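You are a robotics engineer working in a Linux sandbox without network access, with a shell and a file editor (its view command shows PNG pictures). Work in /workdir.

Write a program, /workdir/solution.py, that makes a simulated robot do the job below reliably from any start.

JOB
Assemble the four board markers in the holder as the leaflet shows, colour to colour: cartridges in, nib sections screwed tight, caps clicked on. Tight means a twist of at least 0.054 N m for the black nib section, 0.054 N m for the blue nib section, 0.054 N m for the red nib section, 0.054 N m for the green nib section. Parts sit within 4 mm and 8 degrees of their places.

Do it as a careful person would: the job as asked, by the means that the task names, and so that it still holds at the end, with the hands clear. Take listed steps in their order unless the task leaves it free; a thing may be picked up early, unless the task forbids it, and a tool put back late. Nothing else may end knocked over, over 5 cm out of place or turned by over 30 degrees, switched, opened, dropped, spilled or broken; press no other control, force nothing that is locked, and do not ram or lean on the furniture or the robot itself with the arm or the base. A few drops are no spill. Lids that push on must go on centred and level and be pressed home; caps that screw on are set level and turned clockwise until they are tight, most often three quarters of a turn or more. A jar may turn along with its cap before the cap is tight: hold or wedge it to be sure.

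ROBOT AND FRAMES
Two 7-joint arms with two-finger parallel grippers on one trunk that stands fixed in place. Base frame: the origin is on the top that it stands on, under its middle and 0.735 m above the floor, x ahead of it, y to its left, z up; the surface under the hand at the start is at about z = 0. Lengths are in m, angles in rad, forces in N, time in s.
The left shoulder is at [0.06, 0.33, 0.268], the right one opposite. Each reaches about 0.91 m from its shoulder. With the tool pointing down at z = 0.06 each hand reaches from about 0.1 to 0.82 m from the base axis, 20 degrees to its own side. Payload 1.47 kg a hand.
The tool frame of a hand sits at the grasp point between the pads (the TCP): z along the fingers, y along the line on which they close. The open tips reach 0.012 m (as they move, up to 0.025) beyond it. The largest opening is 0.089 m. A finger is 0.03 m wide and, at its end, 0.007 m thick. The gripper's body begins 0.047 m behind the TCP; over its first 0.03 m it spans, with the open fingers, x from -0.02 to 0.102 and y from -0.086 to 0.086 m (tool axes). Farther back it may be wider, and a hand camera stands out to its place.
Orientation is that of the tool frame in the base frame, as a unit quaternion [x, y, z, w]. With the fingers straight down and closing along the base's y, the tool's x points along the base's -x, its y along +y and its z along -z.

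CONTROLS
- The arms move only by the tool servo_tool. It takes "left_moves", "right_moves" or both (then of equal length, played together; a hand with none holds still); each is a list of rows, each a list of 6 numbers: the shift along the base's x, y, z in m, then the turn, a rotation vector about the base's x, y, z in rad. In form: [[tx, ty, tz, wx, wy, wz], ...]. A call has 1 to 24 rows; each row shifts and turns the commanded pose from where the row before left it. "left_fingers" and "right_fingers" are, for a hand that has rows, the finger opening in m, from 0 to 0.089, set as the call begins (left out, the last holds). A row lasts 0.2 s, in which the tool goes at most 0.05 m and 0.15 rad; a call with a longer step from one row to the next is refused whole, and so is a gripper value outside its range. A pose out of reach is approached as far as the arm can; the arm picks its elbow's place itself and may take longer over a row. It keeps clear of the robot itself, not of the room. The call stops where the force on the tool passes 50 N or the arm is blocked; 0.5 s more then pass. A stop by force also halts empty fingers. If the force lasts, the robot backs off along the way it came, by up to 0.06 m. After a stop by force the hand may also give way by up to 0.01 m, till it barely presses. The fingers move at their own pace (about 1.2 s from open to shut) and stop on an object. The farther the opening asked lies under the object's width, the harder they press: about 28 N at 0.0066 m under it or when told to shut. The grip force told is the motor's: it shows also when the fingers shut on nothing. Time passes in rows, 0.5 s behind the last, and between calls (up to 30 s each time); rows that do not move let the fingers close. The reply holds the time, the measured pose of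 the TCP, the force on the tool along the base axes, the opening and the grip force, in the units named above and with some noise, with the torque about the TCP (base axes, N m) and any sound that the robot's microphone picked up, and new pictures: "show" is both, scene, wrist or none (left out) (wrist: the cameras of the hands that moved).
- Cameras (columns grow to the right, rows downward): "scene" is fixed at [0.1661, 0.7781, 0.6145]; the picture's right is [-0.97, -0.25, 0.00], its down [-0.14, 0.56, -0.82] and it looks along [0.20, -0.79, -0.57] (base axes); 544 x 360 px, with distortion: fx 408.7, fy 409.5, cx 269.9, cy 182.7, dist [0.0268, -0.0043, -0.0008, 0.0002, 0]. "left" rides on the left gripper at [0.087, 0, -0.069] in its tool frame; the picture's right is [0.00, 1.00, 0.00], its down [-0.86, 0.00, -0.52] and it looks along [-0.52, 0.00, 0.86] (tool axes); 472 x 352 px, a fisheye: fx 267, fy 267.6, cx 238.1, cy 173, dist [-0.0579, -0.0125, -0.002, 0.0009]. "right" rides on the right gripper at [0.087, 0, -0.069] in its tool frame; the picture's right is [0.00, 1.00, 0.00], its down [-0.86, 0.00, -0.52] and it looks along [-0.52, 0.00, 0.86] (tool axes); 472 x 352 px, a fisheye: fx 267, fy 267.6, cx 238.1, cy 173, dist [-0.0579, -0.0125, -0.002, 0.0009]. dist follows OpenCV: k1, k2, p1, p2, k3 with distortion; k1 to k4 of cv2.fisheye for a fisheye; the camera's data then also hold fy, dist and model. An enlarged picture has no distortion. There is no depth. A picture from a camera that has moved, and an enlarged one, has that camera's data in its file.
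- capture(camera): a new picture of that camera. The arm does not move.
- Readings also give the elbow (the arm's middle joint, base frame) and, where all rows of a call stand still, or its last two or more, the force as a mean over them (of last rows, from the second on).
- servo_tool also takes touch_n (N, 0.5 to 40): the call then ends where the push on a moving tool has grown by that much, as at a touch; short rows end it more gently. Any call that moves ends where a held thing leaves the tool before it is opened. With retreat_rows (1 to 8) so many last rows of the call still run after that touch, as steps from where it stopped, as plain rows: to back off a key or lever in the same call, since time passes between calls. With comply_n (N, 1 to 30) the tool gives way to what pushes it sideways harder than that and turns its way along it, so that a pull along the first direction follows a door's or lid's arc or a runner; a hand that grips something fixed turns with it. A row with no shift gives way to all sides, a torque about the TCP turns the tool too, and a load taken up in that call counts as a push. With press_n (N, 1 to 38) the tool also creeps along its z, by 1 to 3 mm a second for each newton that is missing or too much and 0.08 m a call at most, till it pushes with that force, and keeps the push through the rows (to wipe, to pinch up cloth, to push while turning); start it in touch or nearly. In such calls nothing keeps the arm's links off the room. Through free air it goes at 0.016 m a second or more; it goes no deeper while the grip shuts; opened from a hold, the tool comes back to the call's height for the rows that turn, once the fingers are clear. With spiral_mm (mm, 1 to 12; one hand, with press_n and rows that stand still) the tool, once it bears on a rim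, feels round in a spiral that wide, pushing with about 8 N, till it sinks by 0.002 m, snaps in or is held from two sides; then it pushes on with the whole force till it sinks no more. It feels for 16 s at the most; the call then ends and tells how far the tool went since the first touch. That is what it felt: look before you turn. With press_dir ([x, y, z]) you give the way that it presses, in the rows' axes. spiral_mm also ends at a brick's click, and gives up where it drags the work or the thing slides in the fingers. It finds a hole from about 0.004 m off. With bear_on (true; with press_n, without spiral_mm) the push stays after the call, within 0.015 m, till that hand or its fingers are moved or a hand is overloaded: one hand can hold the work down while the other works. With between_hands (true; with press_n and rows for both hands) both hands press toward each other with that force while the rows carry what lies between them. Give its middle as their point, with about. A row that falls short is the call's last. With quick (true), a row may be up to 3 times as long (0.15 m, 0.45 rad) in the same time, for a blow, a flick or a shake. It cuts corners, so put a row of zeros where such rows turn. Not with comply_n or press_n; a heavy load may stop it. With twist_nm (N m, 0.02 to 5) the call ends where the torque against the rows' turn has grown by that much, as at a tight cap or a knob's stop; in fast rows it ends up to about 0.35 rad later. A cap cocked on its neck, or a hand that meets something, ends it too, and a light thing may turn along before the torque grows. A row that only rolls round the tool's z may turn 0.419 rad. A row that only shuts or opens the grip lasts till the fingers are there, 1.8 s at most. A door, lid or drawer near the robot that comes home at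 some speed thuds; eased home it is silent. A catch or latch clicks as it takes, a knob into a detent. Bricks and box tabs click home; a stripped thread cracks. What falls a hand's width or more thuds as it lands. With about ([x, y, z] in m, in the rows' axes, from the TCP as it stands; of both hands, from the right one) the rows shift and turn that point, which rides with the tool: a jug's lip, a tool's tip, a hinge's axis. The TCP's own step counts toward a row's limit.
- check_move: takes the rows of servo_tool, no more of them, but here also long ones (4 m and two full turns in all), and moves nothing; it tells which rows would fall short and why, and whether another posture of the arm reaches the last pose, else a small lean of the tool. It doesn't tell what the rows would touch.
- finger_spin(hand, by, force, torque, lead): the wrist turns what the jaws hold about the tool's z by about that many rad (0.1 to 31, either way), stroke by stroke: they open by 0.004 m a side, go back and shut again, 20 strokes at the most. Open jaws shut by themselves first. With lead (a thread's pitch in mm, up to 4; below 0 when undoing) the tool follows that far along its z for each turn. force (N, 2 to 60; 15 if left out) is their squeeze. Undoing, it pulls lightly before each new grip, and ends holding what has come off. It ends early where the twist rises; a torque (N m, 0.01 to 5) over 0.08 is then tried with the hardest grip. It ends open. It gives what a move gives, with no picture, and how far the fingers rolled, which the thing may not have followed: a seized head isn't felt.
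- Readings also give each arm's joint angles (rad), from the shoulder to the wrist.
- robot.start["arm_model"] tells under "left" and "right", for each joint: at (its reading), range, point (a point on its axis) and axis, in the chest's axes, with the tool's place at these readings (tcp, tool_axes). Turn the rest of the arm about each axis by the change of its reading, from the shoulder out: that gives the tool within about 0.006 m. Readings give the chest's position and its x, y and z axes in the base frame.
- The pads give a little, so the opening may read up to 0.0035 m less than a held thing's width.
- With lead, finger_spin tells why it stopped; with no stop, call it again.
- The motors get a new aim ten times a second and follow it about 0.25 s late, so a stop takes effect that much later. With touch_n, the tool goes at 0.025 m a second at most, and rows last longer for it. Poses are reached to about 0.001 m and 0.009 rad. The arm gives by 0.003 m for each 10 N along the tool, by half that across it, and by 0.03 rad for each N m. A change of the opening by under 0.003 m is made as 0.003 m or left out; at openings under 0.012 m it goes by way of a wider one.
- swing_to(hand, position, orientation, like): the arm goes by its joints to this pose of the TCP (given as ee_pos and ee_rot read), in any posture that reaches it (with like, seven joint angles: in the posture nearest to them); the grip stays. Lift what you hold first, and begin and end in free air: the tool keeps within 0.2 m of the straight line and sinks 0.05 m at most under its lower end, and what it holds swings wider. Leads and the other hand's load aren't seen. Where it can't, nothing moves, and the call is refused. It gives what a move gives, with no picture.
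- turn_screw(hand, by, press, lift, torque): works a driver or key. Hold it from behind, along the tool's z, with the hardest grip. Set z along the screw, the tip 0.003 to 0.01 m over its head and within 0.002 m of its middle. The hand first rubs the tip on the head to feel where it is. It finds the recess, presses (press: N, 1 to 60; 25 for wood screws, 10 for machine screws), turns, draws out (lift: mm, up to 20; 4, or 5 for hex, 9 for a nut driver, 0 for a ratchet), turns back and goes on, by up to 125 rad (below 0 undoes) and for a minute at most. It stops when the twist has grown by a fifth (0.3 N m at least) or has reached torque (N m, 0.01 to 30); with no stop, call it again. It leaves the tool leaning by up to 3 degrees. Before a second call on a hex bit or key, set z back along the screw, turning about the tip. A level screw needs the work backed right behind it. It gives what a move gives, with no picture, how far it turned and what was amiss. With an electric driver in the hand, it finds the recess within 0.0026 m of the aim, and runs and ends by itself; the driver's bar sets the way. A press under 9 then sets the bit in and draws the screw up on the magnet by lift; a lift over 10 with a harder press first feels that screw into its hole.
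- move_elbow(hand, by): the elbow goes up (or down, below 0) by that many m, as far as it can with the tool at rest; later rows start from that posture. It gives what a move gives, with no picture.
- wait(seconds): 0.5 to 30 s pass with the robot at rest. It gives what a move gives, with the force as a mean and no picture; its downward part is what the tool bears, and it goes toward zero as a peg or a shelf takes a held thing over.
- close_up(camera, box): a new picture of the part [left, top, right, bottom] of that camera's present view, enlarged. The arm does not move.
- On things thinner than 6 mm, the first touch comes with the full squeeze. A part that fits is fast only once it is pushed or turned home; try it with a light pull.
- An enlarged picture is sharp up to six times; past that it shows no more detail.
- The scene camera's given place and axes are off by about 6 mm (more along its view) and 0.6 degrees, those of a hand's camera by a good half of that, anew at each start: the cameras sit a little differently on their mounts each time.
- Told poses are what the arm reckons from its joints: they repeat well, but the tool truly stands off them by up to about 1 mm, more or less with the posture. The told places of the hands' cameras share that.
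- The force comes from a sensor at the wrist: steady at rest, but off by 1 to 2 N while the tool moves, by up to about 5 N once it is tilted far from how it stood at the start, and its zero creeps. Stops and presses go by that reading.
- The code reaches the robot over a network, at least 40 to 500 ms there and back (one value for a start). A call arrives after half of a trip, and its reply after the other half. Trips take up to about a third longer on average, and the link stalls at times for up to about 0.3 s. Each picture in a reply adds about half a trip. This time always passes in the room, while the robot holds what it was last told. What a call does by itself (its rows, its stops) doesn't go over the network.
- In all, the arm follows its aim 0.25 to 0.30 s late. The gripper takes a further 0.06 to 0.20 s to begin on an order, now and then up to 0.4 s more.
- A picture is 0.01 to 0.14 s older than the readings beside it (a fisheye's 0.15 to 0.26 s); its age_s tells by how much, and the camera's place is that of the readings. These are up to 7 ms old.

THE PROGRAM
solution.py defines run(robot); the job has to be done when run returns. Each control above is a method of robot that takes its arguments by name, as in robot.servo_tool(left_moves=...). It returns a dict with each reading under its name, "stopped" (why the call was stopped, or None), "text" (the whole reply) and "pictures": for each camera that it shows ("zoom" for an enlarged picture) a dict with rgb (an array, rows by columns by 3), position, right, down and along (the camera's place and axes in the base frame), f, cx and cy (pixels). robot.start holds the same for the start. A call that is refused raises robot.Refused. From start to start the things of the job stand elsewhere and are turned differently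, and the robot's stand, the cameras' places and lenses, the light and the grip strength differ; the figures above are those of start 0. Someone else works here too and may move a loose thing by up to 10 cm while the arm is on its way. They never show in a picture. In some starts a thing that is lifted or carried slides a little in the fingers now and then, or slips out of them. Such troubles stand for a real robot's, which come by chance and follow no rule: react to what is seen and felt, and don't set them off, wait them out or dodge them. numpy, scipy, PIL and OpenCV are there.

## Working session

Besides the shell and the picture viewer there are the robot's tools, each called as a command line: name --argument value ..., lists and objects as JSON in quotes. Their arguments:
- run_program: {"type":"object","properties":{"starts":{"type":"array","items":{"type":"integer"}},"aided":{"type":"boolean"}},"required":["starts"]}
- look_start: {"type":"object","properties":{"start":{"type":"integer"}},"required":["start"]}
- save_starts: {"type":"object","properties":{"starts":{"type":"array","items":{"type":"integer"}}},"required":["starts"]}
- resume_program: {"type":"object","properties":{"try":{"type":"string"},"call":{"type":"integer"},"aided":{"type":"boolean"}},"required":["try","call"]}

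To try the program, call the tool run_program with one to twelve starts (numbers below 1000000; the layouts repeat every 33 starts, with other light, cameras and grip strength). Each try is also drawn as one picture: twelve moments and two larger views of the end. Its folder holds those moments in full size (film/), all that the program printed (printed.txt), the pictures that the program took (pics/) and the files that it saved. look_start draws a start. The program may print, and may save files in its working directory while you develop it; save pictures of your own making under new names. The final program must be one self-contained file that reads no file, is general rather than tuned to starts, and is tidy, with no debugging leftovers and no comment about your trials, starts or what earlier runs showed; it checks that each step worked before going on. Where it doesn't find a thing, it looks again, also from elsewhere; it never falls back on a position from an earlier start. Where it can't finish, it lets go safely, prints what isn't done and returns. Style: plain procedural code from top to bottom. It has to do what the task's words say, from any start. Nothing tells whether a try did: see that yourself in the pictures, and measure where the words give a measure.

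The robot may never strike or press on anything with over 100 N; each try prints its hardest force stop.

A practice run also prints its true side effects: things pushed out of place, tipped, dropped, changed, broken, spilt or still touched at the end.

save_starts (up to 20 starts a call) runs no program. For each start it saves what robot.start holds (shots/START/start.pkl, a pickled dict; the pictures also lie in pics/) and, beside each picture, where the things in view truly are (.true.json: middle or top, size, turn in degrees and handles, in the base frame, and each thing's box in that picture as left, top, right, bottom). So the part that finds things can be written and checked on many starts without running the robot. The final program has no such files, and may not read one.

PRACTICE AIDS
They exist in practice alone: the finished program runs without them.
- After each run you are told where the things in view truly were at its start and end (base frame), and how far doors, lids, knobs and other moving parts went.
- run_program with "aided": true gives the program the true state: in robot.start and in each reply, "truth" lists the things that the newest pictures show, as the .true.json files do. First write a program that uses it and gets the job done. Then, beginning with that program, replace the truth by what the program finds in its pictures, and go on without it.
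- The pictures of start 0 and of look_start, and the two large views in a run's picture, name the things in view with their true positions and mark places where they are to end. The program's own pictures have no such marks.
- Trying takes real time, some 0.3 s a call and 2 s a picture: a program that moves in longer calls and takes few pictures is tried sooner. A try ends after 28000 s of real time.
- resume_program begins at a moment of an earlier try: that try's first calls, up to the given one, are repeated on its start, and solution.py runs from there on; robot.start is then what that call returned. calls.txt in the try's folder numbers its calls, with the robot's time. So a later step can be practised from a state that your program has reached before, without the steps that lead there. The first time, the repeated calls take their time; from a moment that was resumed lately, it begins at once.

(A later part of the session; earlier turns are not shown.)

run_program --starts '[23,3,9,13,14,16,11,25,27,28,29,30]' --aided true

```text
start 23: the program ran to its end; ended at 2336 s after 1440 calls; force stops 0; side effects: none; picture: runs/040_start23/film.png
truly, at the start (base frame, m): marker holder middle [0.334, 0.134, 0.024], turned -58.0 degrees; black barrel middle [0.456, 0.218, 0.055], turned -90.0 degrees; black ink cartridge middle [0.455, 0.018, 0.06], turned -90.0 degrees; blue barrel middle [0.457, 0.318, 0.055], turned -90.0 degrees; blue ink cartridge middle [0.454, -0.082, 0.06], turned -90.0 degrees; red barrel middle [0.456, 0.168, 0.055], turned -90.0 degrees; red ink cartridge middle [0.455, 0.068, 0.06], turned -90.0 degrees; green barrel middle [0.457, 0.268, 0.055], turned -90.0 degrees; green ink cartridge middle [0.454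, -0.032, 0.06], turned -90.0 degrees; black nib section middle [0.11, 0.135, 0.009], turned -156.0 degrees; black marker cap middle [0.408, -0.109, 0.019], turned 138.0 degrees; blue nib section middle [0.549, 0.318, 0.009], turned -90.0 degrees; blue marker cap middle [0.402, 0.296, 0.019], turned -143.0 degrees; red nib section middle [0.142, 0.081, 0.009], turned 143.0 degrees; red marker cap middle [0.347, -0.096, 0.019], turned -133.0 degrees; green nib section middle [0.254, 0.265, 0.017], turned -131.0 degrees
truly, at the end (base frame, m): marker holder middle [0.333, 0.133, 0.024], turned -59.0 degrees; black barrel middle [0.294, 0.197, 0.061], turned -32.0 degrees; black ink cartridge middle [0.294, 0.197, 0.07], turned 178.0 degrees; blue barrel middle [0.32, 0.154, 0.061], turned -61.0 degrees; blue ink cartridge middle [0.32, 0.155, 0.07], turned -72.0 degrees; red barrel middle [0.347, 0.112, 0.061], turned -101.0 degrees; red ink cartridge middle [0.346, 0.111, 0.07], turned -71.0 degrees; green barrel middle [0.372, 0.069, 0.061], turned -17.0 degrees; green ink cartridge middle [0.372, 0.07, 0.07], turned -17.0 degrees; black nib section middle [0.294, 0.197, 0.122], turned -157.0 degrees; black marker cap middle [0.294, 0.197, 0.136], turned 90.0 degrees; blue nib section middle [0.32, 0.154, 0.122], turned -71.0 degrees; blue marker cap middle [0.32, 0.154, 0.136], turned 15.0 degrees; red nib section middle [0.347, 0.112, 0.122], turned 138.0 degrees; red marker cap middle [0.347, 0.112, 0.136], turned -150.0 degrees; green nib section middle [0.372, 0.069, 0.122], turned -78.0 degrees
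All four markers are assembled.

start 3: the program ran to its end; ended at 2289 s after 1423 calls; force stops 0; side effects: none; picture: runs/040_start3/film.png
truly, at the start (base frame, m): marker holder middle [0.293, -0.015, 0.024], turned -86.0 degrees; black barrel middle [0.487, 0.215, 0.055], turned -90.0 degrees; black ink cartridge middle [0.487, 0.015, 0.06], turned -90.0 degrees; blue barrel middle [0.487, 0.315, 0.055], turned -90.0 degrees; blue ink cartridge middle [0.487, -0.085, 0.06], turned -90.0 degrees; red barrel middle [0.487, 0.165, 0.055], turned -90.0 degrees; red ink cartridge middle [0.487, 0.065, 0.06], turned -90.0 degrees; green barrel middle [0.487, 0.265, 0.055], turned -90.0 degrees; green ink cartridge middle [0.487, -0.035, 0.06], turned -90.0 degrees; black nib section middle [0.323, 0.127, 0.017], turned 89.0 degrees; black marker cap middle [0.295, 0.212, 0.019], turned -144.0 degrees; blue nib section middle [0.145, 0.125, 0.009], turned -50.0 degrees; blue marker cap middle [0.444, 0.112, 0.019], turned 162.0 degrees; red nib section middle [0.159, 0.016, 0.009], turned -99.0 degrees; red marker cap middle [0.202, 0.26, 0.019], turned 142.0 degrees; green nib section middle [0.36, 0.25, 0.017], turned -18.0 degrees
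truly, at the end (base frame, m): marker holder middle [0.293, -0.015, 0.024], turned -85.0 degrees; black barrel middle [0.288, 0.059, 0.061], turned -67.0 degrees; black ink cartridge middle [0.288, 0.059, 0.07], turned -37.0 degrees; blue barrel middle [0.292, 0.009, 0.061], turned 136.0 degrees; blue ink cartridge middle [0.291, 0.009, 0.07], turned 46.0 degrees; red barrel middle [0.296, -0.04, 0.061], turned 32.0 degrees; red ink cartridge middle [0.295, -0.04, 0.07], turned 89.0 degrees; green barrel middle [0.299, -0.09, 0.061], turned -5.0 degrees; green ink cartridge middle [0.299, -0.091, 0.07], turned 70.0 degrees; black nib section middle [0.288, 0.059, 0.122], turned 66.0 degrees; black marker cap middle [0.288, 0.059, 0.136], turned 46.0 degrees; blue nib section middle [0.292, 0.009, 0.122], turned 63.0 degrees; blue marker cap middle [0.292, 0.009, 0.136], turned 2.0 degrees; red nib section middle [0.296, -0.04, 0.122], turned -180.0 degrees; red marker cap middle [0.296, -0.04, 0.136], turned 165.0 degrees; green nib section middle [0.299, -0.09, 0.122], turned -34.0 degrees
All four markers are assembled.

start 9: the program ran to its end; ended at 541 s after 324 calls; force stops 0; side effects: none; picture: runs/040_start9/film.png
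truly, at the start (base frame, m): marker holder middle [0.252, 0.11, 0.024], turned 88.0 degrees; black barrel middle [0.437, 0.215, 0.055], turned -90.0 degrees; black ink cartridge middle [0.437, 0.015, 0.06], turned -90.0 degrees; blue barrel middle [0.437, 0.315, 0.055], turned -90.0 degrees; blue ink cartridge middle [0.437, -0.085, 0.06], turned -90.0 degrees; red barrel middle [0.437, 0.165, 0.055], turned -90.0 degrees; red ink cartridge middle [0.437, 0.065, 0.06], turned -90.0 degrees; green barrel middle [0.437, 0.265, 0.055], turned -90.0 degrees; green ink cartridge middle [0.437, -0.035, 0.06], turned -90.0 degrees; black nib section middle [0.284, 0.354, 0.017], turned 125.0 degrees; black marker cap middle [0.299, -0.121, 0.019], turned -108.0 degrees; blue nib section middle [0.126, -0.019, 0.01], turned -92.0 degrees; blue marker cap middle [0.281, 0.257, 0.019], turned -179.0 degrees; red nib section middle [0.4, 0.12, 0.017], turned -13.0 degrees; red marker cap middle [0.231, 0.246, 0.019], turned 171.0 degrees; green nib section middle [0.375, 0.267, 0.017], turned 57.0 degrees
truly, at the end (base frame, m): marker holder middle [0.251, 0.11, 0.024], turned 88.0 degrees; black barrel middle [0.249, 0.034, 0.061], turned -149.0 degrees; black ink cartridge middle [0.437, 0.015, 0.06], turned -90.0 degrees; blue barrel middle [0.251, 0.085, 0.061], turned -135.0 degrees; blue ink cartridge middle [0.437, -0.085, 0.06], turned -90.0 degrees; red barrel middle [0.252, 0.134, 0.061], turned -75.0 degrees; red ink cartridge middle [0.437, 0.065, 0.06], turned -90.0 degrees; green barrel middle [0.254, 0.185, 0.061], turned -30.0 degrees; green ink cartridge middle [0.437, -0.035, 0.06], turned -90.0 degrees; black nib section middle [0.284, 0.354,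 0.017], turned 125.0 degrees; black marker cap middle [0.299, -0.121, 0.019], turned -108.0 degrees; blue nib section middle [0.126, -0.02, 0.01], turned -89.0 degrees; blue marker cap middle [0.281, 0.257, 0.019], turned -179.0 degrees; red nib section middle [0.4, 0.12, 0.017], turned -13.0 degrees; red marker cap middle [0.231, 0.246, 0.019], turned 171.0 degrees; green nib section middle [0.375, 0.267, 0.017], turned 57.0 degrees
Not done: black cartridge, blue cartridge, red cartridge, green cartridge, black nib, blue nib, red nib, green nib, black cap, blue cap, red cap, green cap

start 13: the program ran to its end; ended at 2780 s after 1775 calls; force stops 0; side effects: none; picture: runs/040_start13/film.png
truly, at the start (base frame, m): marker holder middle [0.308, -0.117, 0.024], turned 176.0 degrees; black barrel middle [0.487, 0.215, 0.055], turned -90.0 degrees; black ink cartridge middle [0.487, 0.015, 0.06], turned -90.0 degrees; blue barrel middle [0.487, 0.315, 0.055], turned -90.0 degrees; blue ink cartridge middle [0.487, -0.085, 0.06], turned -90.0 degrees; red barrel middle [0.487, 0.165, 0.055], turned -90.0 degrees; red ink cartridge middle [0.487, 0.065, 0.06], turned -90.0 degrees; green barrel middle [0.487, 0.265, 0.055], turned -90.0 degrees; green ink cartridge middle [0.487, -0.035, 0.06], turned -90.0 degrees; black nib section middle [0.456, 0.151, 0.017], turned 9.0 degrees; black marker cap middle [0.45, -0.156, 0.011], turned -90.0 degrees; blue nib section middle [0.161, 0.057, 0.009], turned 111.0 degrees; blue marker cap middle [0.304, 0.368, 0.019], turned -44.0 degrees; red nib section middle [0.339, 0.013, 0.017], turned -106.0 degrees; red marker cap middle [0.19, 0.27, 0.016], turned -152.0 degrees; green nib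 section middle [0.37, 0.354, 0.017], turned -51.0 degrees
truly, at the end (base frame, m): marker holder middle [0.309, -0.118, 0.024], turned 176.0 degrees; black barrel middle [0.384, -0.124, 0.061], turned -135.0 degrees; black ink cartridge middle [0.384, -0.125, 0.07], turned -106.0 degrees; blue barrel middle [0.334, -0.12, 0.061], turned 24.0 degrees; blue ink cartridge middle [0.334, -0.12, 0.07], turned 54.0 degrees; red barrel middle [0.284, -0.116, 0.061], turned 20.0 degrees; red ink cartridge middle [0.284, -0.117, 0.07], turned 19.0 degrees; green barrel middle [0.234, -0.113, 0.061], turned -6.0 degrees; green ink cartridge middle [0.234, -0.113, 0.07], turned 87.0 degrees; black nib section middle [0.384, -0.124, 0.122], turned 122.0 degrees; black marker cap middle [0.384, -0.124, 0.136], turned 16.0 degrees; blue nib section middle [0.334, -0.12, 0.122], turned -153.0 degrees; blue marker cap middle [0.334, -0.12, 0.136], turned -31.0 degrees; red nib section middle [0.284, -0.116, 0.122], turned -100.0 degrees; red marker cap middle [0.284, -0.116, 0.136], turned -16.0 degrees; green nib section middle [0.234, -0.113, 0.122], turned -108.0 degrees
All four markers are assembled.

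start 14: the program ran to its end; ended at 2324 s after 1539 calls; force stops 0; side effects: none; picture: runs/040_start14/film.png
truly, at the start (base frame, m): marker holder middle [0.216, -0.085, 0.024], turned 15.0 degrees; black barrel middle [0.487, 0.215, 0.055], turned -90.0 degrees; black ink cartridge middle [0.487, 0.015, 0.06], turned -90.0 degrees; blue barrel middle [0.487, 0.315, 0.055], turned -90.0 degrees; blue ink cartridge middle [0.487, -0.085, 0.06], turned -90.0 degrees; red barrel middle [0.487, 0.165, 0.055], turned -90.0 degrees; red ink cartridge middle [0.487, 0.065, 0.06], turned -90.0 degrees; green barrel middle [0.487, 0.265, 0.055], turned -90.0 degrees; green ink cartridge middle [0.487, -0.035, 0.06], turned -90.0 degrees; black nib section middle [0.297, 0.218, 0.017], turned 69.0 degrees; black marker cap middle [0.162, 0.048, 0.011], turned -162.0 degrees; blue nib section middle [0.332, 0.257, 0.017], turned 60.0 degrees; blue marker cap middle [0.489, 0.123, 0.019], turned -99.0 degrees; red nib section middle [0.417, 0.281, 0.017], turned 14.0 degrees; red marker cap middle [0.165, 0.245, 0.011], turned 180.0 degrees; green nib section middle [0.223, 0.12, 0.017], turned 145.0 degrees
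truly, at the end (base frame, m): marker holder middle [0.218, -0.085, 0.024], turned 16.0 degrees; black barrel middle [0.145, -0.105, 0.06], turned -111.0 degrees; black ink cartridge middle [0.145, -0.105, 0.069], turned 99.0 degrees; blue barrel middle [0.194, -0.092, 0.061], turned 60.0 degrees; blue ink cartridge middle [0.194, -0.092, 0.069], turned 45.0 degrees; red barrel middle [0.242, -0.078, 0.061], turned -67.0 degrees; red ink cartridge middle [0.242, -0.077, 0.07], turned -115.0 degrees; green barrel middle [0.29, -0.064, 0.061], turned -61.0 degrees; green ink cartridge middle [0.29, -0.065, 0.07], turned -121.0 degrees; black nib section middle [0.145, -0.105, 0.122], turned 8.0 degrees; black marker cap middle [0.145, -0.105, 0.136], turned 90.0 degrees; blue nib section middle [0.194, -0.092, 0.122], turned -106.0 degrees; blue marker cap middle [0.194, -0.092, 0.136], turned 74.0 degrees; red nib section middle [0.242, -0.078, 0.122], turned 82.0 degrees; red marker cap middle [0.242, -0.078, 0.136], turned -135.0 degrees; green nib section middle [0.29, -0.064, 0.122], turned 58.0 degrees
All four markers are assembled.

start 16: the program ran to its end; ended at 1894 s after 1219 calls; force stops 0; side effects: none; picture: runs/040_start16/film.png
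truly, at the start (base frame, m): marker holder middle [0.41, 0.157, 0.024], turned -95.0 degrees; black barrel middle [0.487, 0.215, 0.055], turned -90.0 degrees; black ink cartridge middle [0.487, 0.015, 0.06], turned -90.0 degrees; blue barrel middle [0.487, 0.315, 0.055], turned -90.0 degrees; blue ink cartridge middle [0.487, -0.085, 0.06], turned -90.0 degrees; red barrel middle [0.487, 0.165, 0.055], turned -90.0 degrees; red ink cartridge middle [0.487, 0.065, 0.06], turned -90.0 degrees; green barrel middle [0.487, 0.265, 0.055], turned -90.0 degrees; green ink cartridge middle [0.487, -0.035, 0.06], turned -90.0 degrees; black nib section middle [0.32, 0.037, 0.017], turned 138.0 degrees; black marker cap middle [0.328, -0.123, 0.019], turned 64.0 degrees; blue nib section middle [0.312, 0.1, 0.017], turned -120.0 degrees; blue marker cap middle [0.264, -0.032, 0.019], turned 52.0 degrees; red nib section middle [0.23, 0.187, 0.017], turned -106.0 degrees; red marker cap middle [0.3, 0.257, 0.019], turned -61.0 degrees; green nib section middle [0.215, 0.242, 0.017], turned 153.0 degrees
truly, at the end (base frame, m): marker holder middle [0.411, 0.157, 0.024], turned -95.0 degrees; black barrel middle [0.418, 0.231, 0.061], turned -49.0 degrees; black ink cartridge middle [0.419, 0.231, 0.07], turned -60.0 degrees; blue barrel middle [0.414, 0.182, 0.061], turned -104.0 degrees; blue ink cartridge middle [0.413, 0.181, 0.07], turned -74.0 degrees; red barrel middle [0.409, 0.131, 0.061], turned -96.0 degrees; red ink cartridge middle [0.409, 0.131, 0.07], turned -36.0 degrees; green barrel middle [0.405, 0.082, 0.061], turned -60.0 degrees; green ink cartridge middle [0.404, 0.081, 0.07], turned -120.0 degrees; black nib section middle [0.418, 0.231, 0.122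], turned 71.0 degrees; black marker cap middle [0.418, 0.231, 0.136], turned 34.0 degrees; blue nib section middle [0.414, 0.181, 0.122], turned -120.0 degrees; blue marker cap middle [0.414, 0.181, 0.136], turned -13.0 degrees; red nib section middle [0.409, 0.131, 0.122], turned -117.0 degrees; red marker cap middle [0.271, 0.246, 0.027], turned -101.0 degrees; green nib section middle [0.405, 0.082, 0.122], turned -73.0 degrees
Not done: red cap, green cap

start 11: the program ran to its end; ended at 2496 s after 1382 calls; force stops 1, the hardest at 50 N; side effects: none; picture: runs/040_start11/film.png
truly, at the start (base frame, m): marker holder middle [0.367, 0.125, 0.024], turned -90.0 degrees; black barrel middle [0.487, 0.265, 0.055], turned -90.0 degrees; black ink cartridge middle [0.487, 0.065, 0.06], turned -90.0 degrees; blue barrel middle [0.487, 0.365, 0.055], turned -90.0 degrees; blue ink cartridge middle [0.487, -0.035, 0.06], turned -90.0 degrees; red barrel middle [0.487, 0.215, 0.055], turned -90.0 degrees; red ink cartridge middle [0.487, 0.115, 0.06], turned -90.0 degrees; green barrel middle [0.487, 0.315, 0.055], turned -90.0 degrees; green ink cartridge middle [0.487, 0.015, 0.06], turned -90.0 degrees; black nib section middle [0.245, 0.302, 0.017], turned 150.0 degrees; black marker cap middle [0.262, 0.174, 0.019], turned 123.0 degrees; blue nib section middle [0.174, -0.004, 0.009], turned -51.0 degrees; blue marker cap middle [0.356, 0.313, 0.019], turned -142.0 degrees; red nib section middle [0.163, 0.109, 0.009], turned 52.0 degrees; red marker cap middle [0.357, 0.374, 0.019], turned -169.0 degrees; green nib section middle [0.155, 0.202, 0.009], turned 150.0 degrees
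truly, at the end (base frame, m): marker holder middle [0.368, 0.125, 0.024], turned -90.0 degrees; black barrel middle [0.368, 0.2, 0.061], turned -78.0 degrees; black ink cartridge middle [0.368, 0.199, 0.07], turned -79.0 degrees; blue barrel middle [0.368, 0.15, 0.061], turned -88.0 degrees; blue ink cartridge middle [0.369, 0.15, 0.07], turned -28.0 degrees; red barrel middle [0.368, 0.1, 0.061], turned 35.0 degrees; red ink cartridge middle [0.368, 0.099, 0.07], turned -85.0 degrees; green barrel middle [0.368, 0.049, 0.061], turned -168.0 degrees; green ink cartridge middle [0.368, 0.049, 0.07], turned -36.0 degrees; black nib section middle [0.368, 0.199, 0.122], turned 117.0 degrees; black marker cap middle [0.368, 0.199, 0.136], turned 30.0 degrees; blue nib section middle [0.368, 0.15, 0.122], turned 56.0 degrees; blue marker cap middle [0.368, 0.15, 0.136], turned -150.0 degrees; red nib section middle [0.368, 0.1, 0.122], turned 20.0 degrees; red marker cap middle [0.368, 0.1, 0.136], turned 180.0 degrees; green nib section middle [0.368, 0.049, 0.122], turned -64.0 degrees
All four markers are assembled.

start 25: the program ran to its end; ended at 2812 s after 1486 calls; force stops 0; side effects: none; picture: runs/040_start25/film.png
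truly, at the start (base frame, m): marker holder middle [0.396, 0.301, 0.024], turned 103.0 degrees; black barrel middle [0.487, 0.515, 0.055], turned -90.0 degrees; black ink cartridge middle [0.487, 0.315, 0.06], turned -90.0 degrees; blue barrel middle [0.487, 0.615, 0.055], turned -90.0 degrees; blue ink cartridge middle [0.487, 0.215, 0.06], turned -90.0 degrees; red barrel middle [0.487, 0.465, 0.055], turned -90.0 degrees; red ink cartridge middle [0.487, 0.365, 0.06], turned -90.0 degrees; green barrel middle [0.487, 0.565, 0.055], turned -90.0 degrees; green ink cartridge middle [0.487, 0.265, 0.06], turned -90.0 degrees; black nib section middle [0.15, 0.526, 0.009], turned 87.0 degrees; black marker cap middle [0.28, 0.401, 0.019], turned -91.0 degrees; blue nib section middle [0.506, 0.422, 0.017], turned -110.0 degrees; blue marker cap middle [0.217, 0.501, 0.019], turned -114.0 degrees; red nib section middle [0.255, 0.502, 0.017], turned 149.0 degrees; red marker cap middle [0.316, 0.52, 0.019], turned 10.0 degrees; green nib section middle [0.161, 0.675, 0.009], turned 67.0 degrees
truly, at the end (base frame, m): marker holder middle [0.398, 0.301, 0.024], turned 103.0 degrees; black barrel middle [0.414, 0.228, 0.061], turned 11.0 degrees; black ink cartridge middle [0.414, 0.227, 0.07], turned 41.0 degrees; blue barrel middle [0.403, 0.277, 0.061], turned 62.0 degrees; blue ink cartridge middle [0.403, 0.277, 0.07], turned 106.0 degrees; red barrel middle [0.392, 0.325, 0.061], turned 77.0 degrees; red ink cartridge middle [0.393, 0.326, 0.07], turned 59.0 degrees; green barrel middle [0.382, 0.374, 0.061], turned 20.0 degrees; green ink cartridge middle [0.382, 0.374, 0.07], turned 110.0 degrees; black nib section middle [0.414, 0.228, 0.122], turned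 101.0 degrees; black marker cap middle [0.414, 0.227, 0.138], turned -152.0 degrees; blue nib section middle [0.403, 0.277, 0.122], turned -163.0 degrees; blue marker cap middle [0.403, 0.277, 0.136], turned 17.0 degrees; red nib section middle [0.392, 0.325, 0.122], turned -121.0 degrees; red marker cap middle [0.392, 0.325, 0.136], turned 15.0 degrees; green nib section middle [0.382, 0.374, 0.122], turned -144.0 degrees
All four markers are assembled.

start 27: the program ran to its end; ended at 2356 s after 1444 calls; force stops 0; side effects: none; picture: runs/040_start27/film.png
truly, at the start (base frame, m): marker holder middle [0.348, 0.247, 0.024], turned -76.0 degrees; black barrel middle [0.487, 0.265, 0.055], turned -90.0 degrees; black ink cartridge middle [0.487, 0.065, 0.06], turned -90.0 degrees; blue barrel middle [0.487, 0.365, 0.055], turned -90.0 degrees; blue ink cartridge middle [0.487, -0.035, 0.06], turned -90.0 degrees; red barrel middle [0.487, 0.215, 0.055], turned -90.0 degrees; red ink cartridge middle [0.487, 0.115, 0.06], turned -90.0 degrees; green barrel middle [0.487, 0.315, 0.055], turned -90.0 degrees; green ink cartridge middle [0.487, 0.015, 0.06], turned -90.0 degrees; black nib section middle [0.303, 0.098, 0.017], turned -141.0 degrees; black marker cap middle [0.456, 0.163, 0.019], turned 26.0 degrees; blue nib section middle [0.147, 0.127, 0.009], turned -46.0 degrees; blue marker cap middle [0.302, -0.075, 0.019], turned 119.0 degrees; red nib section middle [0.233, 0.174, 0.017], turned 105.0 degrees; red marker cap middle [0.166, 0.391, 0.011], turned 173.0 degrees; green nib section middle [0.216, 0.218, 0.017], turned 65.0 degrees
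truly, at the end (base frame, m): marker holder middle [0.349, 0.247, 0.024], turned -76.0 degrees; black barrel middle [0.331, 0.319, 0.061], turned 21.0 degrees; black ink cartridge middle [0.331, 0.319, 0.07], turned 111.0 degrees; blue barrel middle [0.343, 0.271, 0.061], turned 27.0 degrees; blue ink cartridge middle [0.344, 0.271, 0.07], turned 136.0 degrees; red barrel middle [0.355, 0.222, 0.061], turned 36.0 degrees; red ink cartridge middle [0.355, 0.223, 0.07], turned 95.0 degrees; green barrel middle [0.367, 0.174, 0.061], turned 99.0 degrees; green ink cartridge middle [0.366, 0.174, 0.07], turned 56.0 degrees; black nib section middle [0.331, 0.319, 0.122], turned -129.0 degrees; black marker cap middle [0.331, 0.319, 0.136], turned 60.0 degrees; blue nib section middle [0.343, 0.271, 0.122], turned 161.0 degrees; blue marker cap middle [0.343, 0.271, 0.136], turned 49.0 degrees; red nib section middle [0.355, 0.222, 0.122], turned 7.0 degrees; red marker cap middle [0.355, 0.222, 0.136], turned 14.0 degrees; green nib section middle [0.366, 0.174, 0.122], turned -7.0 degrees
All four markers are assembled.

start 28: the program ran to its end; ended at 1949 s after 1324 calls; force stops 0; side effects: none; picture: runs/040_start28/film.png
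truly, at the start (base frame, m): marker holder middle [0.334, 0.256, 0.024], turned -94.0 degrees; black barrel middle [0.487, 0.215, 0.055], turned -90.0 degrees; black ink cartridge middle [0.487, 0.015, 0.06], turned -90.0 degrees; blue barrel middle [0.487, 0.315, 0.055], turned -90.0 degrees; blue ink cartridge middle [0.487, -0.085, 0.06], turned -90.0 degrees; red barrel middle [0.487, 0.165, 0.055], turned -90.0 degrees; red ink cartridge middle [0.487, 0.065, 0.06], turned -90.0 degrees; green barrel middle [0.487, 0.265, 0.055], turned -90.0 degrees; green ink cartridge middle [0.487, -0.035, 0.06], turned -90.0 degrees; black nib section middle [0.269, 0.362, 0.017], turned 60.0 degrees; black marker cap middle [0.215, 0.044, 0.019], turned 153.0 degrees; blue nib section middle [0.493, 0.105, 0.017], turned -74.0 degrees; blue marker cap middle [0.431, -0.125, 0.019], turned -156.0 degrees; red nib section middle [0.273, 0.079, 0.017], turned -132.0 degrees; red marker cap middle [0.447, 0.258, 0.019], turned 85.0 degrees; green nib section middle [0.136, 0.221, 0.009], turned -158.0 degrees
truly, at the end (base frame, m): marker holder middle [0.334, 0.256, 0.024], turned -94.0 degrees; black barrel middle [0.339, 0.331, 0.061], turned 48.0 degrees; black ink cartridge middle [0.34, 0.331, 0.07], turned -33.0 degrees; blue barrel middle [0.336, 0.281, 0.061], turned -21.0 degrees; blue ink cartridge middle [0.336, 0.281, 0.07], turned 131.0 degrees; red barrel middle [0.332, 0.231, 0.061], turned -59.0 degrees; red ink cartridge middle [0.332, 0.23, 0.07], turned -56.0 degrees; green barrel middle [0.329, 0.181, 0.061], turned -59.0 degrees; green ink cartridge middle [0.329, 0.181, 0.07], turned 1.0 degrees; black nib section middle [0.339, 0.331, 0.122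], turned 51.0 degrees; black marker cap middle [0.339, 0.331, 0.136], turned 49.0 degrees; blue nib section middle [0.336, 0.281, 0.122], turned 160.0 degrees; blue marker cap middle [0.336, 0.281, 0.136], turned -17.0 degrees; red nib section middle [0.332, 0.231, 0.122], turned 28.0 degrees; red marker cap middle [0.332, 0.231, 0.136], turned -17.0 degrees; green nib section middle [0.329, 0.181, 0.122], turned 55.0 degrees
All four markers are assembled.

start 29: the program ran to its end; ended at 3051 s after 1919 calls; force stops 0; side effects: none; picture: runs/040_start29/film.png
truly, at the start (base frame, m): marker holder middle [0.367, 0.03, 0.024], turned -73.0 degrees; black barrel middle [0.487, 0.215, 0.055], turned -90.0 degrees; black ink cartridge middle [0.487, 0.015, 0.06], turned -90.0 degrees; blue barrel middle [0.487, 0.315, 0.055], turned -90.0 degrees; blue ink cartridge middle [0.487, -0.085, 0.06], turned -90.0 degrees; red barrel middle [0.487, 0.165, 0.055], turned -90.0 degrees; red ink cartridge middle [0.487, 0.065, 0.06], turned -90.0 degrees; green barrel middle [0.487, 0.265, 0.055], turned -90.0 degrees; green ink cartridge middle [0.487, -0.035, 0.06], turned -90.0 degrees; black nib section middle [0.275, -0.142, 0.017], turned -176.0 degrees; black marker cap middle [0.176, -0.105, 0.011], turned 125.0 degrees; blue nib section middle [0.421, 0.226, 0.017], turned 45.0 degrees; blue marker cap middle [0.165, 0.172, 0.011], turned -32.0 degrees; red nib section middle [0.095, 0.163, 0.009], turned 58.0 degrees; red marker cap middle [0.42, 0.185, 0.019], turned -27.0 degrees; green nib section middle [0.32, 0.272, 0.017], turned -135.0 degrees
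truly, at the end (base frame, m): marker holder middle [0.369, 0.028, 0.024], turned -74.0 degrees; black barrel middle [0.348, 0.1, 0.061], turned 140.0 degrees; black ink cartridge middle [0.348, 0.1, 0.07], turned -144.0 degrees; blue barrel middle [0.362, 0.052, 0.061], turned -101.0 degrees; blue ink cartridge middle [0.362, 0.052, 0.07], turned -130.0 degrees; red barrel middle [0.376, 0.004, 0.061], turned -95.0 degrees; red ink cartridge middle [0.377, 0.004, 0.07], turned -67.0 degrees; green barrel middle [0.39, -0.044, 0.061], turned 141.0 degrees; green ink cartridge middle [0.39, -0.044, 0.07], turned -159.0 degrees; black nib section middle [0.348, 0.1, 0.122], turned 170.0 degrees; black marker cap middle [0.348, 0.1, 0.136], turned -135.0 degrees; blue nib section middle [0.362, 0.052, 0.122], turned -57.0 degrees; blue marker cap middle [0.362, 0.052, 0.136], turned -151.0 degrees; red nib section middle [0.376, 0.004, 0.122], turned -137.0 degrees; red marker cap middle [0.376, 0.004, 0.136], turned -134.0 degrees; green nib section middle [0.39, -0.044, 0.122], turned 142.0 degrees
All four markers are assembled.

start 30: the program ran to its end; ended at 2217 s after 1507 calls; force stops 0; side effects: none; picture: runs/040_start30/film.png
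truly, at the start (base frame, m): marker holder middle [0.263, 0.399, 0.024], turned 72.0 degrees; black barrel middle [0.487, 0.515, 0.055], turned -90.0 degrees; black ink cartridge middle [0.487, 0.315, 0.06], turned -90.0 degrees; blue barrel middle [0.487, 0.615, 0.055], turned -90.0 degrees; blue ink cartridge middle [0.487, 0.215, 0.06], turned -90.0 degrees; red barrel middle [0.487, 0.465, 0.055], turned -90.0 degrees; red ink cartridge middle [0.487, 0.365, 0.06], turned -90.0 degrees; green barrel middle [0.487, 0.565, 0.055], turned -90.0 degrees; green ink cartridge middle [0.487, 0.265, 0.06], turned -90.0 degrees; black nib section middle [0.158, 0.473, 0.009], turned -87.0 degrees; black marker cap middle [0.365, 0.367, 0.019], turned 131.0 degrees; blue nib section middle [0.299, 0.581, 0.017], turned 56.0 degrees; blue marker cap middle [0.218, 0.604, 0.019], turned 158.0 degrees; red nib section middle [0.145, 0.635, 0.009], turned -130.0 degrees; red marker cap middle [0.435, 0.303, 0.019], turned -123.0 degrees; green nib section middle [0.413, 0.518, 0.017], turned 63.0 degrees
truly, at the end (base frame, m): marker holder middle [0.264, 0.399, 0.024], turned 72.0 degrees; black barrel middle [0.241, 0.328, 0.061], turned 91.0 degrees; black ink cartridge middle [0.241, 0.329, 0.07], turned 135.0 degrees; blue barrel middle [0.257, 0.376, 0.061], turned 140.0 degrees; blue ink cartridge middle [0.256, 0.376, 0.07], turned -114.0 degrees; red barrel middle [0.272, 0.423, 0.061], turned -67.0 degrees; red ink cartridge middle [0.273, 0.423, 0.07], turned 23.0 degrees; green barrel middle [0.288, 0.471, 0.061], turned 176.0 degrees; green ink cartridge middle [0.288, 0.47, 0.07], turned -81.0 degrees; black nib section middle [0.241, 0.328, 0.122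], turned -106.0 degrees; black marker cap middle [0.241, 0.328, 0.136], turned -15.0 degrees; blue nib section middle [0.257, 0.376, 0.122], turned 5.0 degrees; blue marker cap middle [0.257, 0.376, 0.136], turned -12.0 degrees; red nib section middle [0.272, 0.423, 0.122], turned -9.0 degrees; red marker cap middle [0.272, 0.423, 0.136], turned -44.0 degrees; green nib section middle [0.288, 0.471, 0.122], turned -3.0 degrees
All four markers are assembled.
```

```bash
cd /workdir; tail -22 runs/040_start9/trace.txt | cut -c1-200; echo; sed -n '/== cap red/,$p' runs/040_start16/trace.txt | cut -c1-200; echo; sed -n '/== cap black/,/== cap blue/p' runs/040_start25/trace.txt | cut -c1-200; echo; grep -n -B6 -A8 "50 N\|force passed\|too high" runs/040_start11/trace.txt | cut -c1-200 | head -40
```

```text
260  lower_in (0.1 -1.1 -0.2)
264  stands 0.48 err(-0.0 0.2 -0.8) tilt0
264 == barrel red
264  take left b-15 open+16 roll0.0 grip2.8 cost8.9
270   see 0.60 moved (0.1 0.3 0.0) err(-0.2 0.0 -0.5) tilt0
283  in hand 0.68/0.49 nom (-1.0 0.3 0.1) turn -0.004 true-nom(tool)(0.6 -0.2 -0.3) tilt0
283  target holder 0.83 (-0.7 0.1 0.0)
287  lower_in (0.5 -0.1 0.3)
291  stands 0.51 err(-0.3 0.7 -0.8) tilt0
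291 == barrel green
291  take left b-15 open+16 roll0.0 grip2.8 cost9.0
297   see 0.50 moved (-0.4 -0.1 0.0) err(-0.3 -0.1 -0.5) tilt0
312  in hand 0.71/0.55 nom (-1.3 0.4 1.7) turn -0.003 true-nom(tool)(0.9 -0.4 -0.8) tilt1
312  target holder 0.78 (-0.1 0.1 0.0)
316     ! servo it sank and be went [-0.0001, 0.0006, -0.0251]
316  lower_in (-0.2 0.4 0.6)
320  stands 0.52 err(0.2 -0.2 -0.8) tilt0
320 == cartridge black
320 FAILED cartridge black
320 LAY_DOWN
323 LAY_DOWN
324 real 553 sim 540.6

1171 == cap red
1171  take right b-75 open+16 roll-0.0 grip2.5 cost11.4
1179   see 0.96 moved (1.1 1.3 0.0) err(0.7 0.4 -0.6) tilt90
1186     ! servo stopped in row 8 (right hand): the held thing left the tool; the commanded pose is now the measured one 
1187  TAKE gone
1188  LOOK_FOR cap red
1215   confirm red cap True 0.91->0.90 (270.8 245.5 28.2) err(-0.2 -0.5 1.2) tilt180
1215 FAILED cap red
1215 LAY_DOWN
1218 LAY_DOWN
1219 real 1310 sim 1894.3

1209 == cap black
1209  take left b-75 open+16 roll-0.0 grip2.5 cost11.1
1216   see 0.80 moved (-0.3 -0.5 -0.0) err(0.4 0.1 -0.6) tilt90
1237  in hand 0.71/0.56 nom (0.1 0.1 0.7) turn -0.006 true-nom(tool)(0.4 0.1 -1.1) tilt1
1237  target 0.71 err(-0.5 -1.0 -0.3) tilt0 (0.5 -0.5 0.0)
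1239  lower_in (0.1 0.1 -0.2)
1240    ! servo  heard: snap
1258   top 0.82 (2.0 -0.4 -1.0) [-0.012  0.003] err(0.6 0.5 -1.6) tilt0 rolls [-2.3  1.8] left 
1281   top 0.82 (1.8 -0.3 -0.7) [-0.009  0.007] err(0.4 0.6 -1.3) tilt0 rolls [-2.3  1.8] left 
1282  click done
1282 == cap blue

111-944  take left b-60 open+16 roll-0.0 grip2.8 cost12.4
112-950   see 0.82 moved (-0.2 -0.2 -0.0) err(0.5 0.2 -0.0) tilt98
113-968  in hand 0.87/0.77 nom (-0.8 0.1 -0.0) turn 0.002 true-nom(tool)(0.2 0.1 -0.4) tilt1
114-968  target 0.43 err(-0.0 -0.3 0.4) tilt0 (0.4 -0.4 0.0)
115-972  lower_in (-0.6 -0.4 -0.5)
116-987   top 0.83 (0.6 0.1 -0.2) [-0.001 -0.   ] err(-0.2 0.2 0.0) tilt0 rolls [-2.   2.1] left rel 0
117:1071     ! servo stopped in row 2 (left hand): the force on the tool passed its limit at 50 N (the readings are from after the  stops so far: 1, the hardest at 50 N
118:1072     ! servo the torque grew by the amount asked; the commanded pose is now the measured one stops so far: 1, the hardest at 50 N
119:1073     ! servo  stops so far: 1, the hardest at 50 N
120:1074     ! servo  stops so far: 1, the hardest at 50 N
121:1075     ! servo  stops so far: 1, the hardest at 50 N
122-1075   stroke 32 stopped
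123:1076     ! servo  stops so far: 1, the hardest at 50 N
124:1077     ! servo  stops so far: 1, the hardest at 50 N
125:1078     ! servo  stops so far: 1, the hardest at 50 N
126:1079     ! servo  stops so far: 1, the hardest at 50 N
127:1080     ! servo  stops so far: 1, the hardest at 50 N
128:1081     ! servo  stops so far: 1, the hardest at 50 N
129:1082     ! servo  stops so far: 1, the hardest at 50 N
130:1083     ! servo  stops so far: 1, the hardest at 50 N
131:1084     ! servo  stops so far: 1, the hardest at 50 N
132:1085     ! servo stopped in row 2 (left hand): the torque grew by the amount asked; the commanded pose is now the measured one stops so far: 1, the hardest at 50 N
133:1086     ! servo  stops so far: 1, the hardest at 50 N
134:1087     ! servo  stops so far: 1, the hardest at 50 N
135:1088     ! servo  stops so far: 1, the hardest at 50 N
136-1088   stroke 32 stopped
137:1089     ! servo  stops so far: 1, the hardest at 50 N
138:1090     ! servo  stops so far: 1, the hardest at 50 N
139:1091     ! servo  stops so far: 1, the hardest at 50 N
140:1092     ! wait  stops so far: 1, the hardest at 50 N
141:1094     ! servo  stops so far: 1, the hardest at 50 N
142:1095     ! servo  stops so far: 1, the hardest at 50 N
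143:1096     ! servo  stops so far: 1, the hardest at 50 N
144:1097     ! servo  stops so far: 1, the hardest at 50 N
145:1098     ! wait  stops so far: 1, the hardest at 50 N
146-1099   top 0.80 (0.8 -0.7 -6.0) [ 0.006 -0.006] err(0.1 0.3 0.2) tilt0 rolls [-2.   2.1] left rel 1
147:1100     ! servo  stops so far: 1, the hardest at 50 N
148-1100  screw done
149-1100 == cap black
150-1100  take left b-90 open+10 roll0.3 grip3.5 cost12.0
```

```bash
cd /workdir; cat dev/odd.py; N=22 python3 dev/odd.py runs/040_start{23,3,13,14,11,25,27,28,29,30} | cut -c1-150
```

```text
"""dev/odd.py runs/NNN* : the unusual lines of traces"""
import sys,re,glob
for d in sys.argv[1:]:
    L=open(d+'/trace.txt').read().split('\n'); out=[]; step=''; sp=0
    for l in L:
        if '==' in l: step=l.split('== ')[1]; continue
        odd=re.search(r'[A-Z]{3,}|Traceback|Error|File|False|failed|gone|None$|thud|crack|force on|blocked|left the tool',l) and 'true-nom' not in l and not (l.endswith('None') and 'in hand' in l and 'FIT' not in l)
        m=re.search(r'true-nom\(tool\)\(([^)]*)\) tilt(\d+)',l)
        if m and (max(abs(float(x)) for x in m[1].split())>1.6 or int(m[2])>3 or 'FIT' in l): odd=True
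        if 'LAY_DOWN' in l or 'LOOK_FOR ' in l: odd=False
        m=re.search(r'(?:see|confirm|top|stands).*err\(([^)]*)\)',l)
        if m and max(abs(float(x)) for x in m[1].split())>1.9: odd=True
        m=re.search(r'rel (-?\d+)',l)
        if m and abs(int(m[1]))>4: odd=True
        if ' went ' in l: sp+=1; odd=False
        if odd:
            if step: out.append('  -- '+step); step=''
            out.append('  '+re.sub(r' +',' ',l)[:150])
    print(d,L[-2],'spirals',sp,'|',open(d+'/printed.txt').read().strip()[:50]); print('\n'.join(out[:int(__import__('os').environ.get('N',22))]))
runs/040_start23 1440 real 1578 sim 2335.9 spirals 4 | All four markers are assembled.
  145 confirm red nib True 0.89->0.58 (138.2 79.2 10.4) err(-208.8 175.2 -8.6) tilt90
  154 confirm blue nib True 0.86->0.56 (552.2 319.0 9.2) err(150.2 23.0 -9.8) tilt90
  178 confirm black nib True 0.81->0.64 (104.5 137.0 7.6) err(-303.5 246.0 -11.4) tilt90
  -- barrel black
  210 in hand 0.73/0.70 nom (-0.4 -0.1 -0.1) turn 0.000 true-nom(tool)(1.7 -0.4 -0.6) tilt0
  -- nib blue
  562 DRAG left b-100 open+0 roll0.5 grip0.2 cost3.6 (-11.7 22.1 0.0)
  603 confirm blue nib True 0.93->0.60 (545.8 327.7 11.3) err(143.8 31.7 -7.7) tilt90
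  651 confirm blue nib True 0.92->0.60 (230.2 21.0 18.8) err(-171.8 -275.0 -0.2) tilt90
  -- cap blue
  1268 in hand 0.74/0.17 nom (-0.3 -0.1 -2.3) turn 0.075 true-nom(tool)(0.9 0.0 -2.8) tilt4
runs/040_start3 1423 real 1569 sim 2288.5 spirals 3 | All four markers are assembled.
  130 confirm blue nib True 0.92->0.62 (142.1 125.6 10.3) err(-301.9 13.6 -8.7) tilt90
  151 confirm red nib True 0.90->0.57 (159.9 20.4 10.2) err(-42.1 -239.6 -8.8) tilt90
  192 confirm black nib True 0.72->0.65 (317.9 124.9 14.4) err(22.9 -87.1 -4.6) tilt90
  -- nib red
  767 target holder 0.22 None
  768 LOOK_FOR_HOLDER (292.7 -14.2 39.6)
  795 target holder 0.23 None
runs/040_start13 1775 real 1856 sim 2779.9 spirals 3 | All four markers are assembled.
  118 confirm red nib True 0.93->0.64 (336.5 17.4 16.8) err(146.5 -252.6 0.8) tilt116
  130 confirm blue nib True 0.91->0.62 (157.4 56.8 9.8) err(-146.6 -311.2 -9.2) tilt90
  189 confirm black cap False 0.64->0.65 (455.1 146.5 17.8) err(5.1 302.5 6.8) tilt90
  -- nib black
  451 in hand 0.99/0.72 nom (-0.5 0.2 -0.0) turn -0.043 true-nom(tool)(0.2 0.4 -0.8) tilt4
  -- cap black
  1078 DRAG left b-80 open+0 roll0.0 grip0.2 cost2.4 (25.0 -0.7 0.0)
  -- cap blue
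  1256 ! swing stopped (left hand): the held thing left the tool; the commanded pose is now the measured one heard: thud | stopped (left hand): the he
  1256 TRAVEL FAILED
  1346 ! swing stopped (left hand): the held thing left the tool; the commanded pose is now the measured one heard: thud | stopped (left hand): the he
  1346 TRAVEL FAILED
  1397 in hand 0.79/0.28 nom (-0.1 -0.1 -1.2) turn -0.025 true-nom(tool)(0.5 -0.4 -2.8) tilt2
  -- cap red
  1445 REFUSED swing_to right [1.26, 0.2, 0.02, 1.9, 0.24, 0.86, 1.13] it found no way there; nothing moved
  1448 REFUSED swing_to right [1.26, 0.2, 0.02, 1.9, 0.24, 0.86, 1.13] it found no way there; nothing moved
  1451 REFUSED swing_to right [1.26, 0.2, 0.02, 1.9, 0.24, 0.86, 1.13] it found no way there; nothing moved
  1451 TRAVEL FAILED
  1451 COME_DOWN blocked
  1451 TAKE blocked
  1478 DRAG right b-130 open+0 roll-0.0 grip1.2 cost5.6 (-2.0 -24.9 0.0)
  1484 REFUSED swing_to right [1.28, 0.57, -0.04, 1.26, 0.34, 1.41, 1.25] it found no way there; nothing moved
runs/040_start14 1539 real 1618 sim 2324.1 spirals 2 | All four markers are assembled.
  133 confirm red nib True 0.92->0.64 (414.6 285.7 17.2) err(249.6 40.7 6.2) tilt90
  156 confirm blue nib True 0.91->0.60 (329.4 259.2 17.2) err(-159.6 136.2 -1.8) tilt90
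  202 confirm black nib True 0.79->0.63 (299.1 214.9 15.2) err(137.1 166.9 4.2) tilt90
  -- barrel black
  225 in hand 0.66/0.57 nom (-1.2 0.0 0.8) turn -0.001 true-nom(tool)(1.1 -0.2 -2.2) tilt0
  -- nib black
  479 confirm black nib True 0.81->0.66 (361.9 56.5 15.3) err(199.9 8.5 4.3) tilt90
  -- nib blue
  672 REFUSED swing_to left [0.69, -0.04, 0.55, 2.15, 0.94, 1.04, -0.13] it found no way there; nothing moved
  683 in hand 0.69/0.59 nom (-0.8 0.2 -2.7) turn 0.225 true-nom(tool)(2.6 -0.1 -0.2) tilt1
  -- cap red
  1331 see 0.00 moved (-0.0 0.0 0.0) err(55.3 35.4 -0.6) tilt90
  1331 COME_DOWN gone
  1331 TAKE gone
runs/040_start11 1382 real 1574 sim 2496.2 spirals 2 | All four markers are assembled.
  144 confirm blue nib True 0.92->0.61 (170.5 -5.4 9.4) err(-185.5 -318.4 -9.6) tilt90
  156 confirm red nib True 0.89->0.57 (159.8 111.9 10.3) err(-197.2 -262.1 -8.7) tilt90
  169 confirm black nib True 0.81->0.66 (247.8 304.5 15.5) err(-14.2 130.5 -3.5) tilt90
  -- nib black
  443 REFUSED swing_to left [1.0, -0.21, 0.05, 2.35, 2.18, -0.45, 1.37] it found no way there; nothing moved
  444 REFUSED swing_to left [1.08, -0.11, -0.05, 2.16, 2.1, -0.57, 1.54] it found no way there; nothing moved
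  480 confirm black nib True 0.82->0.67 (245.5 65.3 15.0) err(-16.5 -108.7 -4.0) tilt90
  -- nib green
  1071 ! servo stopped in row 2 (left hand): the force on the tool passed its limit at 50 N (the readings are from after the stops so far: 1, the hard
  -- cap black
  1130 ! servo stopped in row 20 (left hand): the force on the tool changed by as much as was asked; the commanded pose now l stops so far: 1, the har
  1152 ! servo stopped in row 6 (left hand): the force on the tool changed by as much as was asked; the commanded pose now li stops so far: 1, the har
  -- cap blue
  1201 ! servo stopped in row 20 (left hand): the force on the tool changed by as much as was asked; the commanded pose now l stops so far: 1, the har
  1217 ! servo stopped in row 7 (left hand): the force on the tool changed by as much as was asked; the commanded pose now li stops so far: 1, the har
  -- cap red
  1264 ! servo stopped in row 20 (left hand): the force on the tool changed by as much as was asked; the commanded pose now l stops so far: 1, the har
  1285 ! servo stopped in row 6 (left hand): the force on the tool changed by as much as was asked; the commanded pose now li stops so far: 1, the har
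  -- cap green
  1337 ! servo stopped in row 20 (left hand): the force on the tool changed by as much as was asked; the commanded pose now l stops so far: 1, the har
  1356 ! servo stopped in row 7 (left hand): the force on the tool changed by as much as was asked; the commanded pose now li stops so far: 1, the har
runs/040_start25 1486 real 1700 sim 2811.4 spirals 4 | All four markers are assembled.
  153 confirm red nib True 0.86->0.66 (259.3 505.5 14.2) err(-56.7 -14.5 -4.8) tilt90
  165 confirm black nib True 0.80->0.65 (153.2 525.2 7.2) err(-126.8 124.2 -11.8) tilt90
  175 confirm blue nib True 0.78->0.62 (511.5 421.9 16.3) err(294.5 -79.1 -2.7) tilt90
  -- barrel black
  312 in hand 0.69/0.39 nom (-2.3 -0.0 0.6) turn -0.003 true-nom(tool)(-2.1 -0.5 0.7) tilt0
  -- barrel blue
  338 in hand 0.65/0.43 nom (-2.0 0.1 0.8) turn -0.000 true-nom(tool)(-1.8 -0.3 0.2) tilt1
  -- barrel green
  391 in hand 0.63/0.35 nom (-1.8 -0.4 0.2) turn -0.003 true-nom(tool)(-1.7 -1.0 0.0) tilt0
  -- nib blue
  721 confirm blue nib True 0.92->0.61 (245.1 613.3 15.8) err(28.1 112.3 -3.2) tilt90
runs/040_start27 1444 real 1570 sim 2355.8 spirals 2 | All four markers are assembled.
  121 confirm red nib True 0.92->0.62 (231.5 170.4 17.3) err(65.5 -220.6 6.3) tilt90
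  132 confirm blue nib True 0.90->0.62 (144.3 128.4 9.2) err(-157.7 203.4 -9.8) tilt90
  143 confirm black nib True 0.80->0.64 (307.9 96.4 15.6) err(-148.1 -66.6 -3.4) tilt90
  -- barrel red
  274 LOOK_FOR_HOLDER (348.5 246.8 39.6)
  -- barrel green
  300 see 0.41 moved (-0.5 0.7 0.0) err(0.3 0.8 -13.9) tilt0
  313 in hand 0.40/0.31 nom (0.6 -0.0 -2.2) turn 0.000 true-nom(tool)(1.7 0.1 -13.9) tilt1
  315 LOWER_IN FAILED (0.4 -0.0 -10.3)
  316 LOOK_FOR_HOLDER (348.4 247.0 39.6)
  332 in hand 0.38/0.28 nom (-2.0 -0.1 1.0) turn -0.004 true-nom(tool)(1.2 0.1 -14.0) tilt1
  339 LOOK_FOR_HOLDER (348.8 246.4 39.6)
runs/040_start28 1324 real 1437 sim 1949.2 spirals 2 | All four markers are assembled.
  152 confirm red nib True 0.92->0.64 (270.0 81.1 17.2) err(-177.0 -176.9 -1.8) tilt90
  162 confirm blue nib True 0.80->0.58 (494.2 108.6 17.3) err(63.2 233.6 -1.7) tilt90
  196 confirm black nib True 0.54->0.61 (265.7 362.8 14.6) err(50.7 318.8 -4.4) tilt90
  -- cap green
  1256 target 0.28 err(0.1 0.9 -2.6) tilt0 None
  1257 LOOK_FOR_HOLDER (334.2 255.8 39.8)
  1280 target 0.27 err(0.0 0.2 -2.4) tilt0 None
runs/040_start29 1919 real 2030 sim 3050.7 spirals 3 | All four markers are assembled.
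  134 confirm red nib True 0.87->0.59 (90.2 161.0 7.1) err(-329.8 -24.0 -11.9) tilt90
  159 confirm blue nib True 0.83->0.63 (418.5 224.9 17.3) err(253.5 52.9 6.3) tilt90
  172 confirm black nib True 0.82->0.68 (279.5 -139.1 14.0) err(103.5 -34.1 3.0) tilt90
  -- nib black
  426 see 0.54 moved (-1.6 -1.9 0.0) err(0.8 -3.5 0.1) tilt98
  469 confirm black nib True 0.79->0.69 (243.5 53.3 15.1) err(67.5 158.3 4.1) tilt90
  -- nib red
  991 top 0.88 (0.4 -0.5 -3.6) [0.001 0.007] err(0.7 -0.5 2.2) tilt0 rolls [-1.3 2.8] left rel 0
  1068 top 0.87 (0.7 -0.5 -3.8) [-0.002 -0. ] err(2.0 -0.7 2.0) tilt0 rolls [-1.3 2.8] left rel -1
  1139 top 0.88 (0.9 -0.9 -3.6) [0. 0.004] err(1.2 -1.0 2.1) tilt0 rolls [-1.3 2.8] left rel 0
  1140 screw failed
  -- cap blue
  1562 see 0.00 moved (0.0 -0.0 -0.0) err(97.1 -13.1 -0.6) tilt90
  1562 COME_DOWN gone
  1562 TAKE gone
  1591 TRAVEL FAILED
  1591 COME_DOWN blocked
  1591 TAKE blocked
  1620 confirm blue cap True 0.90->0.92 (69.3 183.0 8.5) err(0.3 -1.0 -2.5) tilt90
  1620 DRAG left b-100 open+0 roll0.0 grip0.2 cost6.8 (23.0 -9.8 0.0)
  1669 confirm blue cap True 0.63->0.92 (64.8 189.4 8.5) err(-0.2 -0.6 -2.5) tilt90
  -- cap green
runs/040_start30 1507 real 1530 sim 2217.4 spirals 2 | All four markers are assembled.
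  132 confirm blue nib True 0.92->0.61 (295.7 582.9 18.3) err(77.7 -21.1 -0.7) tilt90
  165 confirm red nib True 0.90->0.61 (149.2 637.1 8.8) err(-285.8 334.1 -10.2) tilt90
  186 confirm black nib True 0.85->0.68 (157.0 476.9 8.5) err(-208.0 109.9 -10.5) tilt90
  -- barrel blue
  252 in hand 0.67/0.61 nom (0.5 -0.3 -1.8) turn 0.001 true-nom(tool)(2.2 -0.1 -0.5) tilt0
  -- nib black
  471 confirm black nib True 0.83->0.64 (291.1 216.1 16.7) err(-73.9 -150.9 -2.3) tilt90
  514 target holder 0.25 None
  515 LOOK_FOR_HOLDER (262.7 399.0 40.2)
  541 target holder 0.34 None
  -- cap black
  1289 top 0.81 (0.7 -0.2 -2.8) [ 0.013 -0.003] err(-0.4 -0.5 -2.6) tilt0 rolls [-1.4 0.6] right 
```

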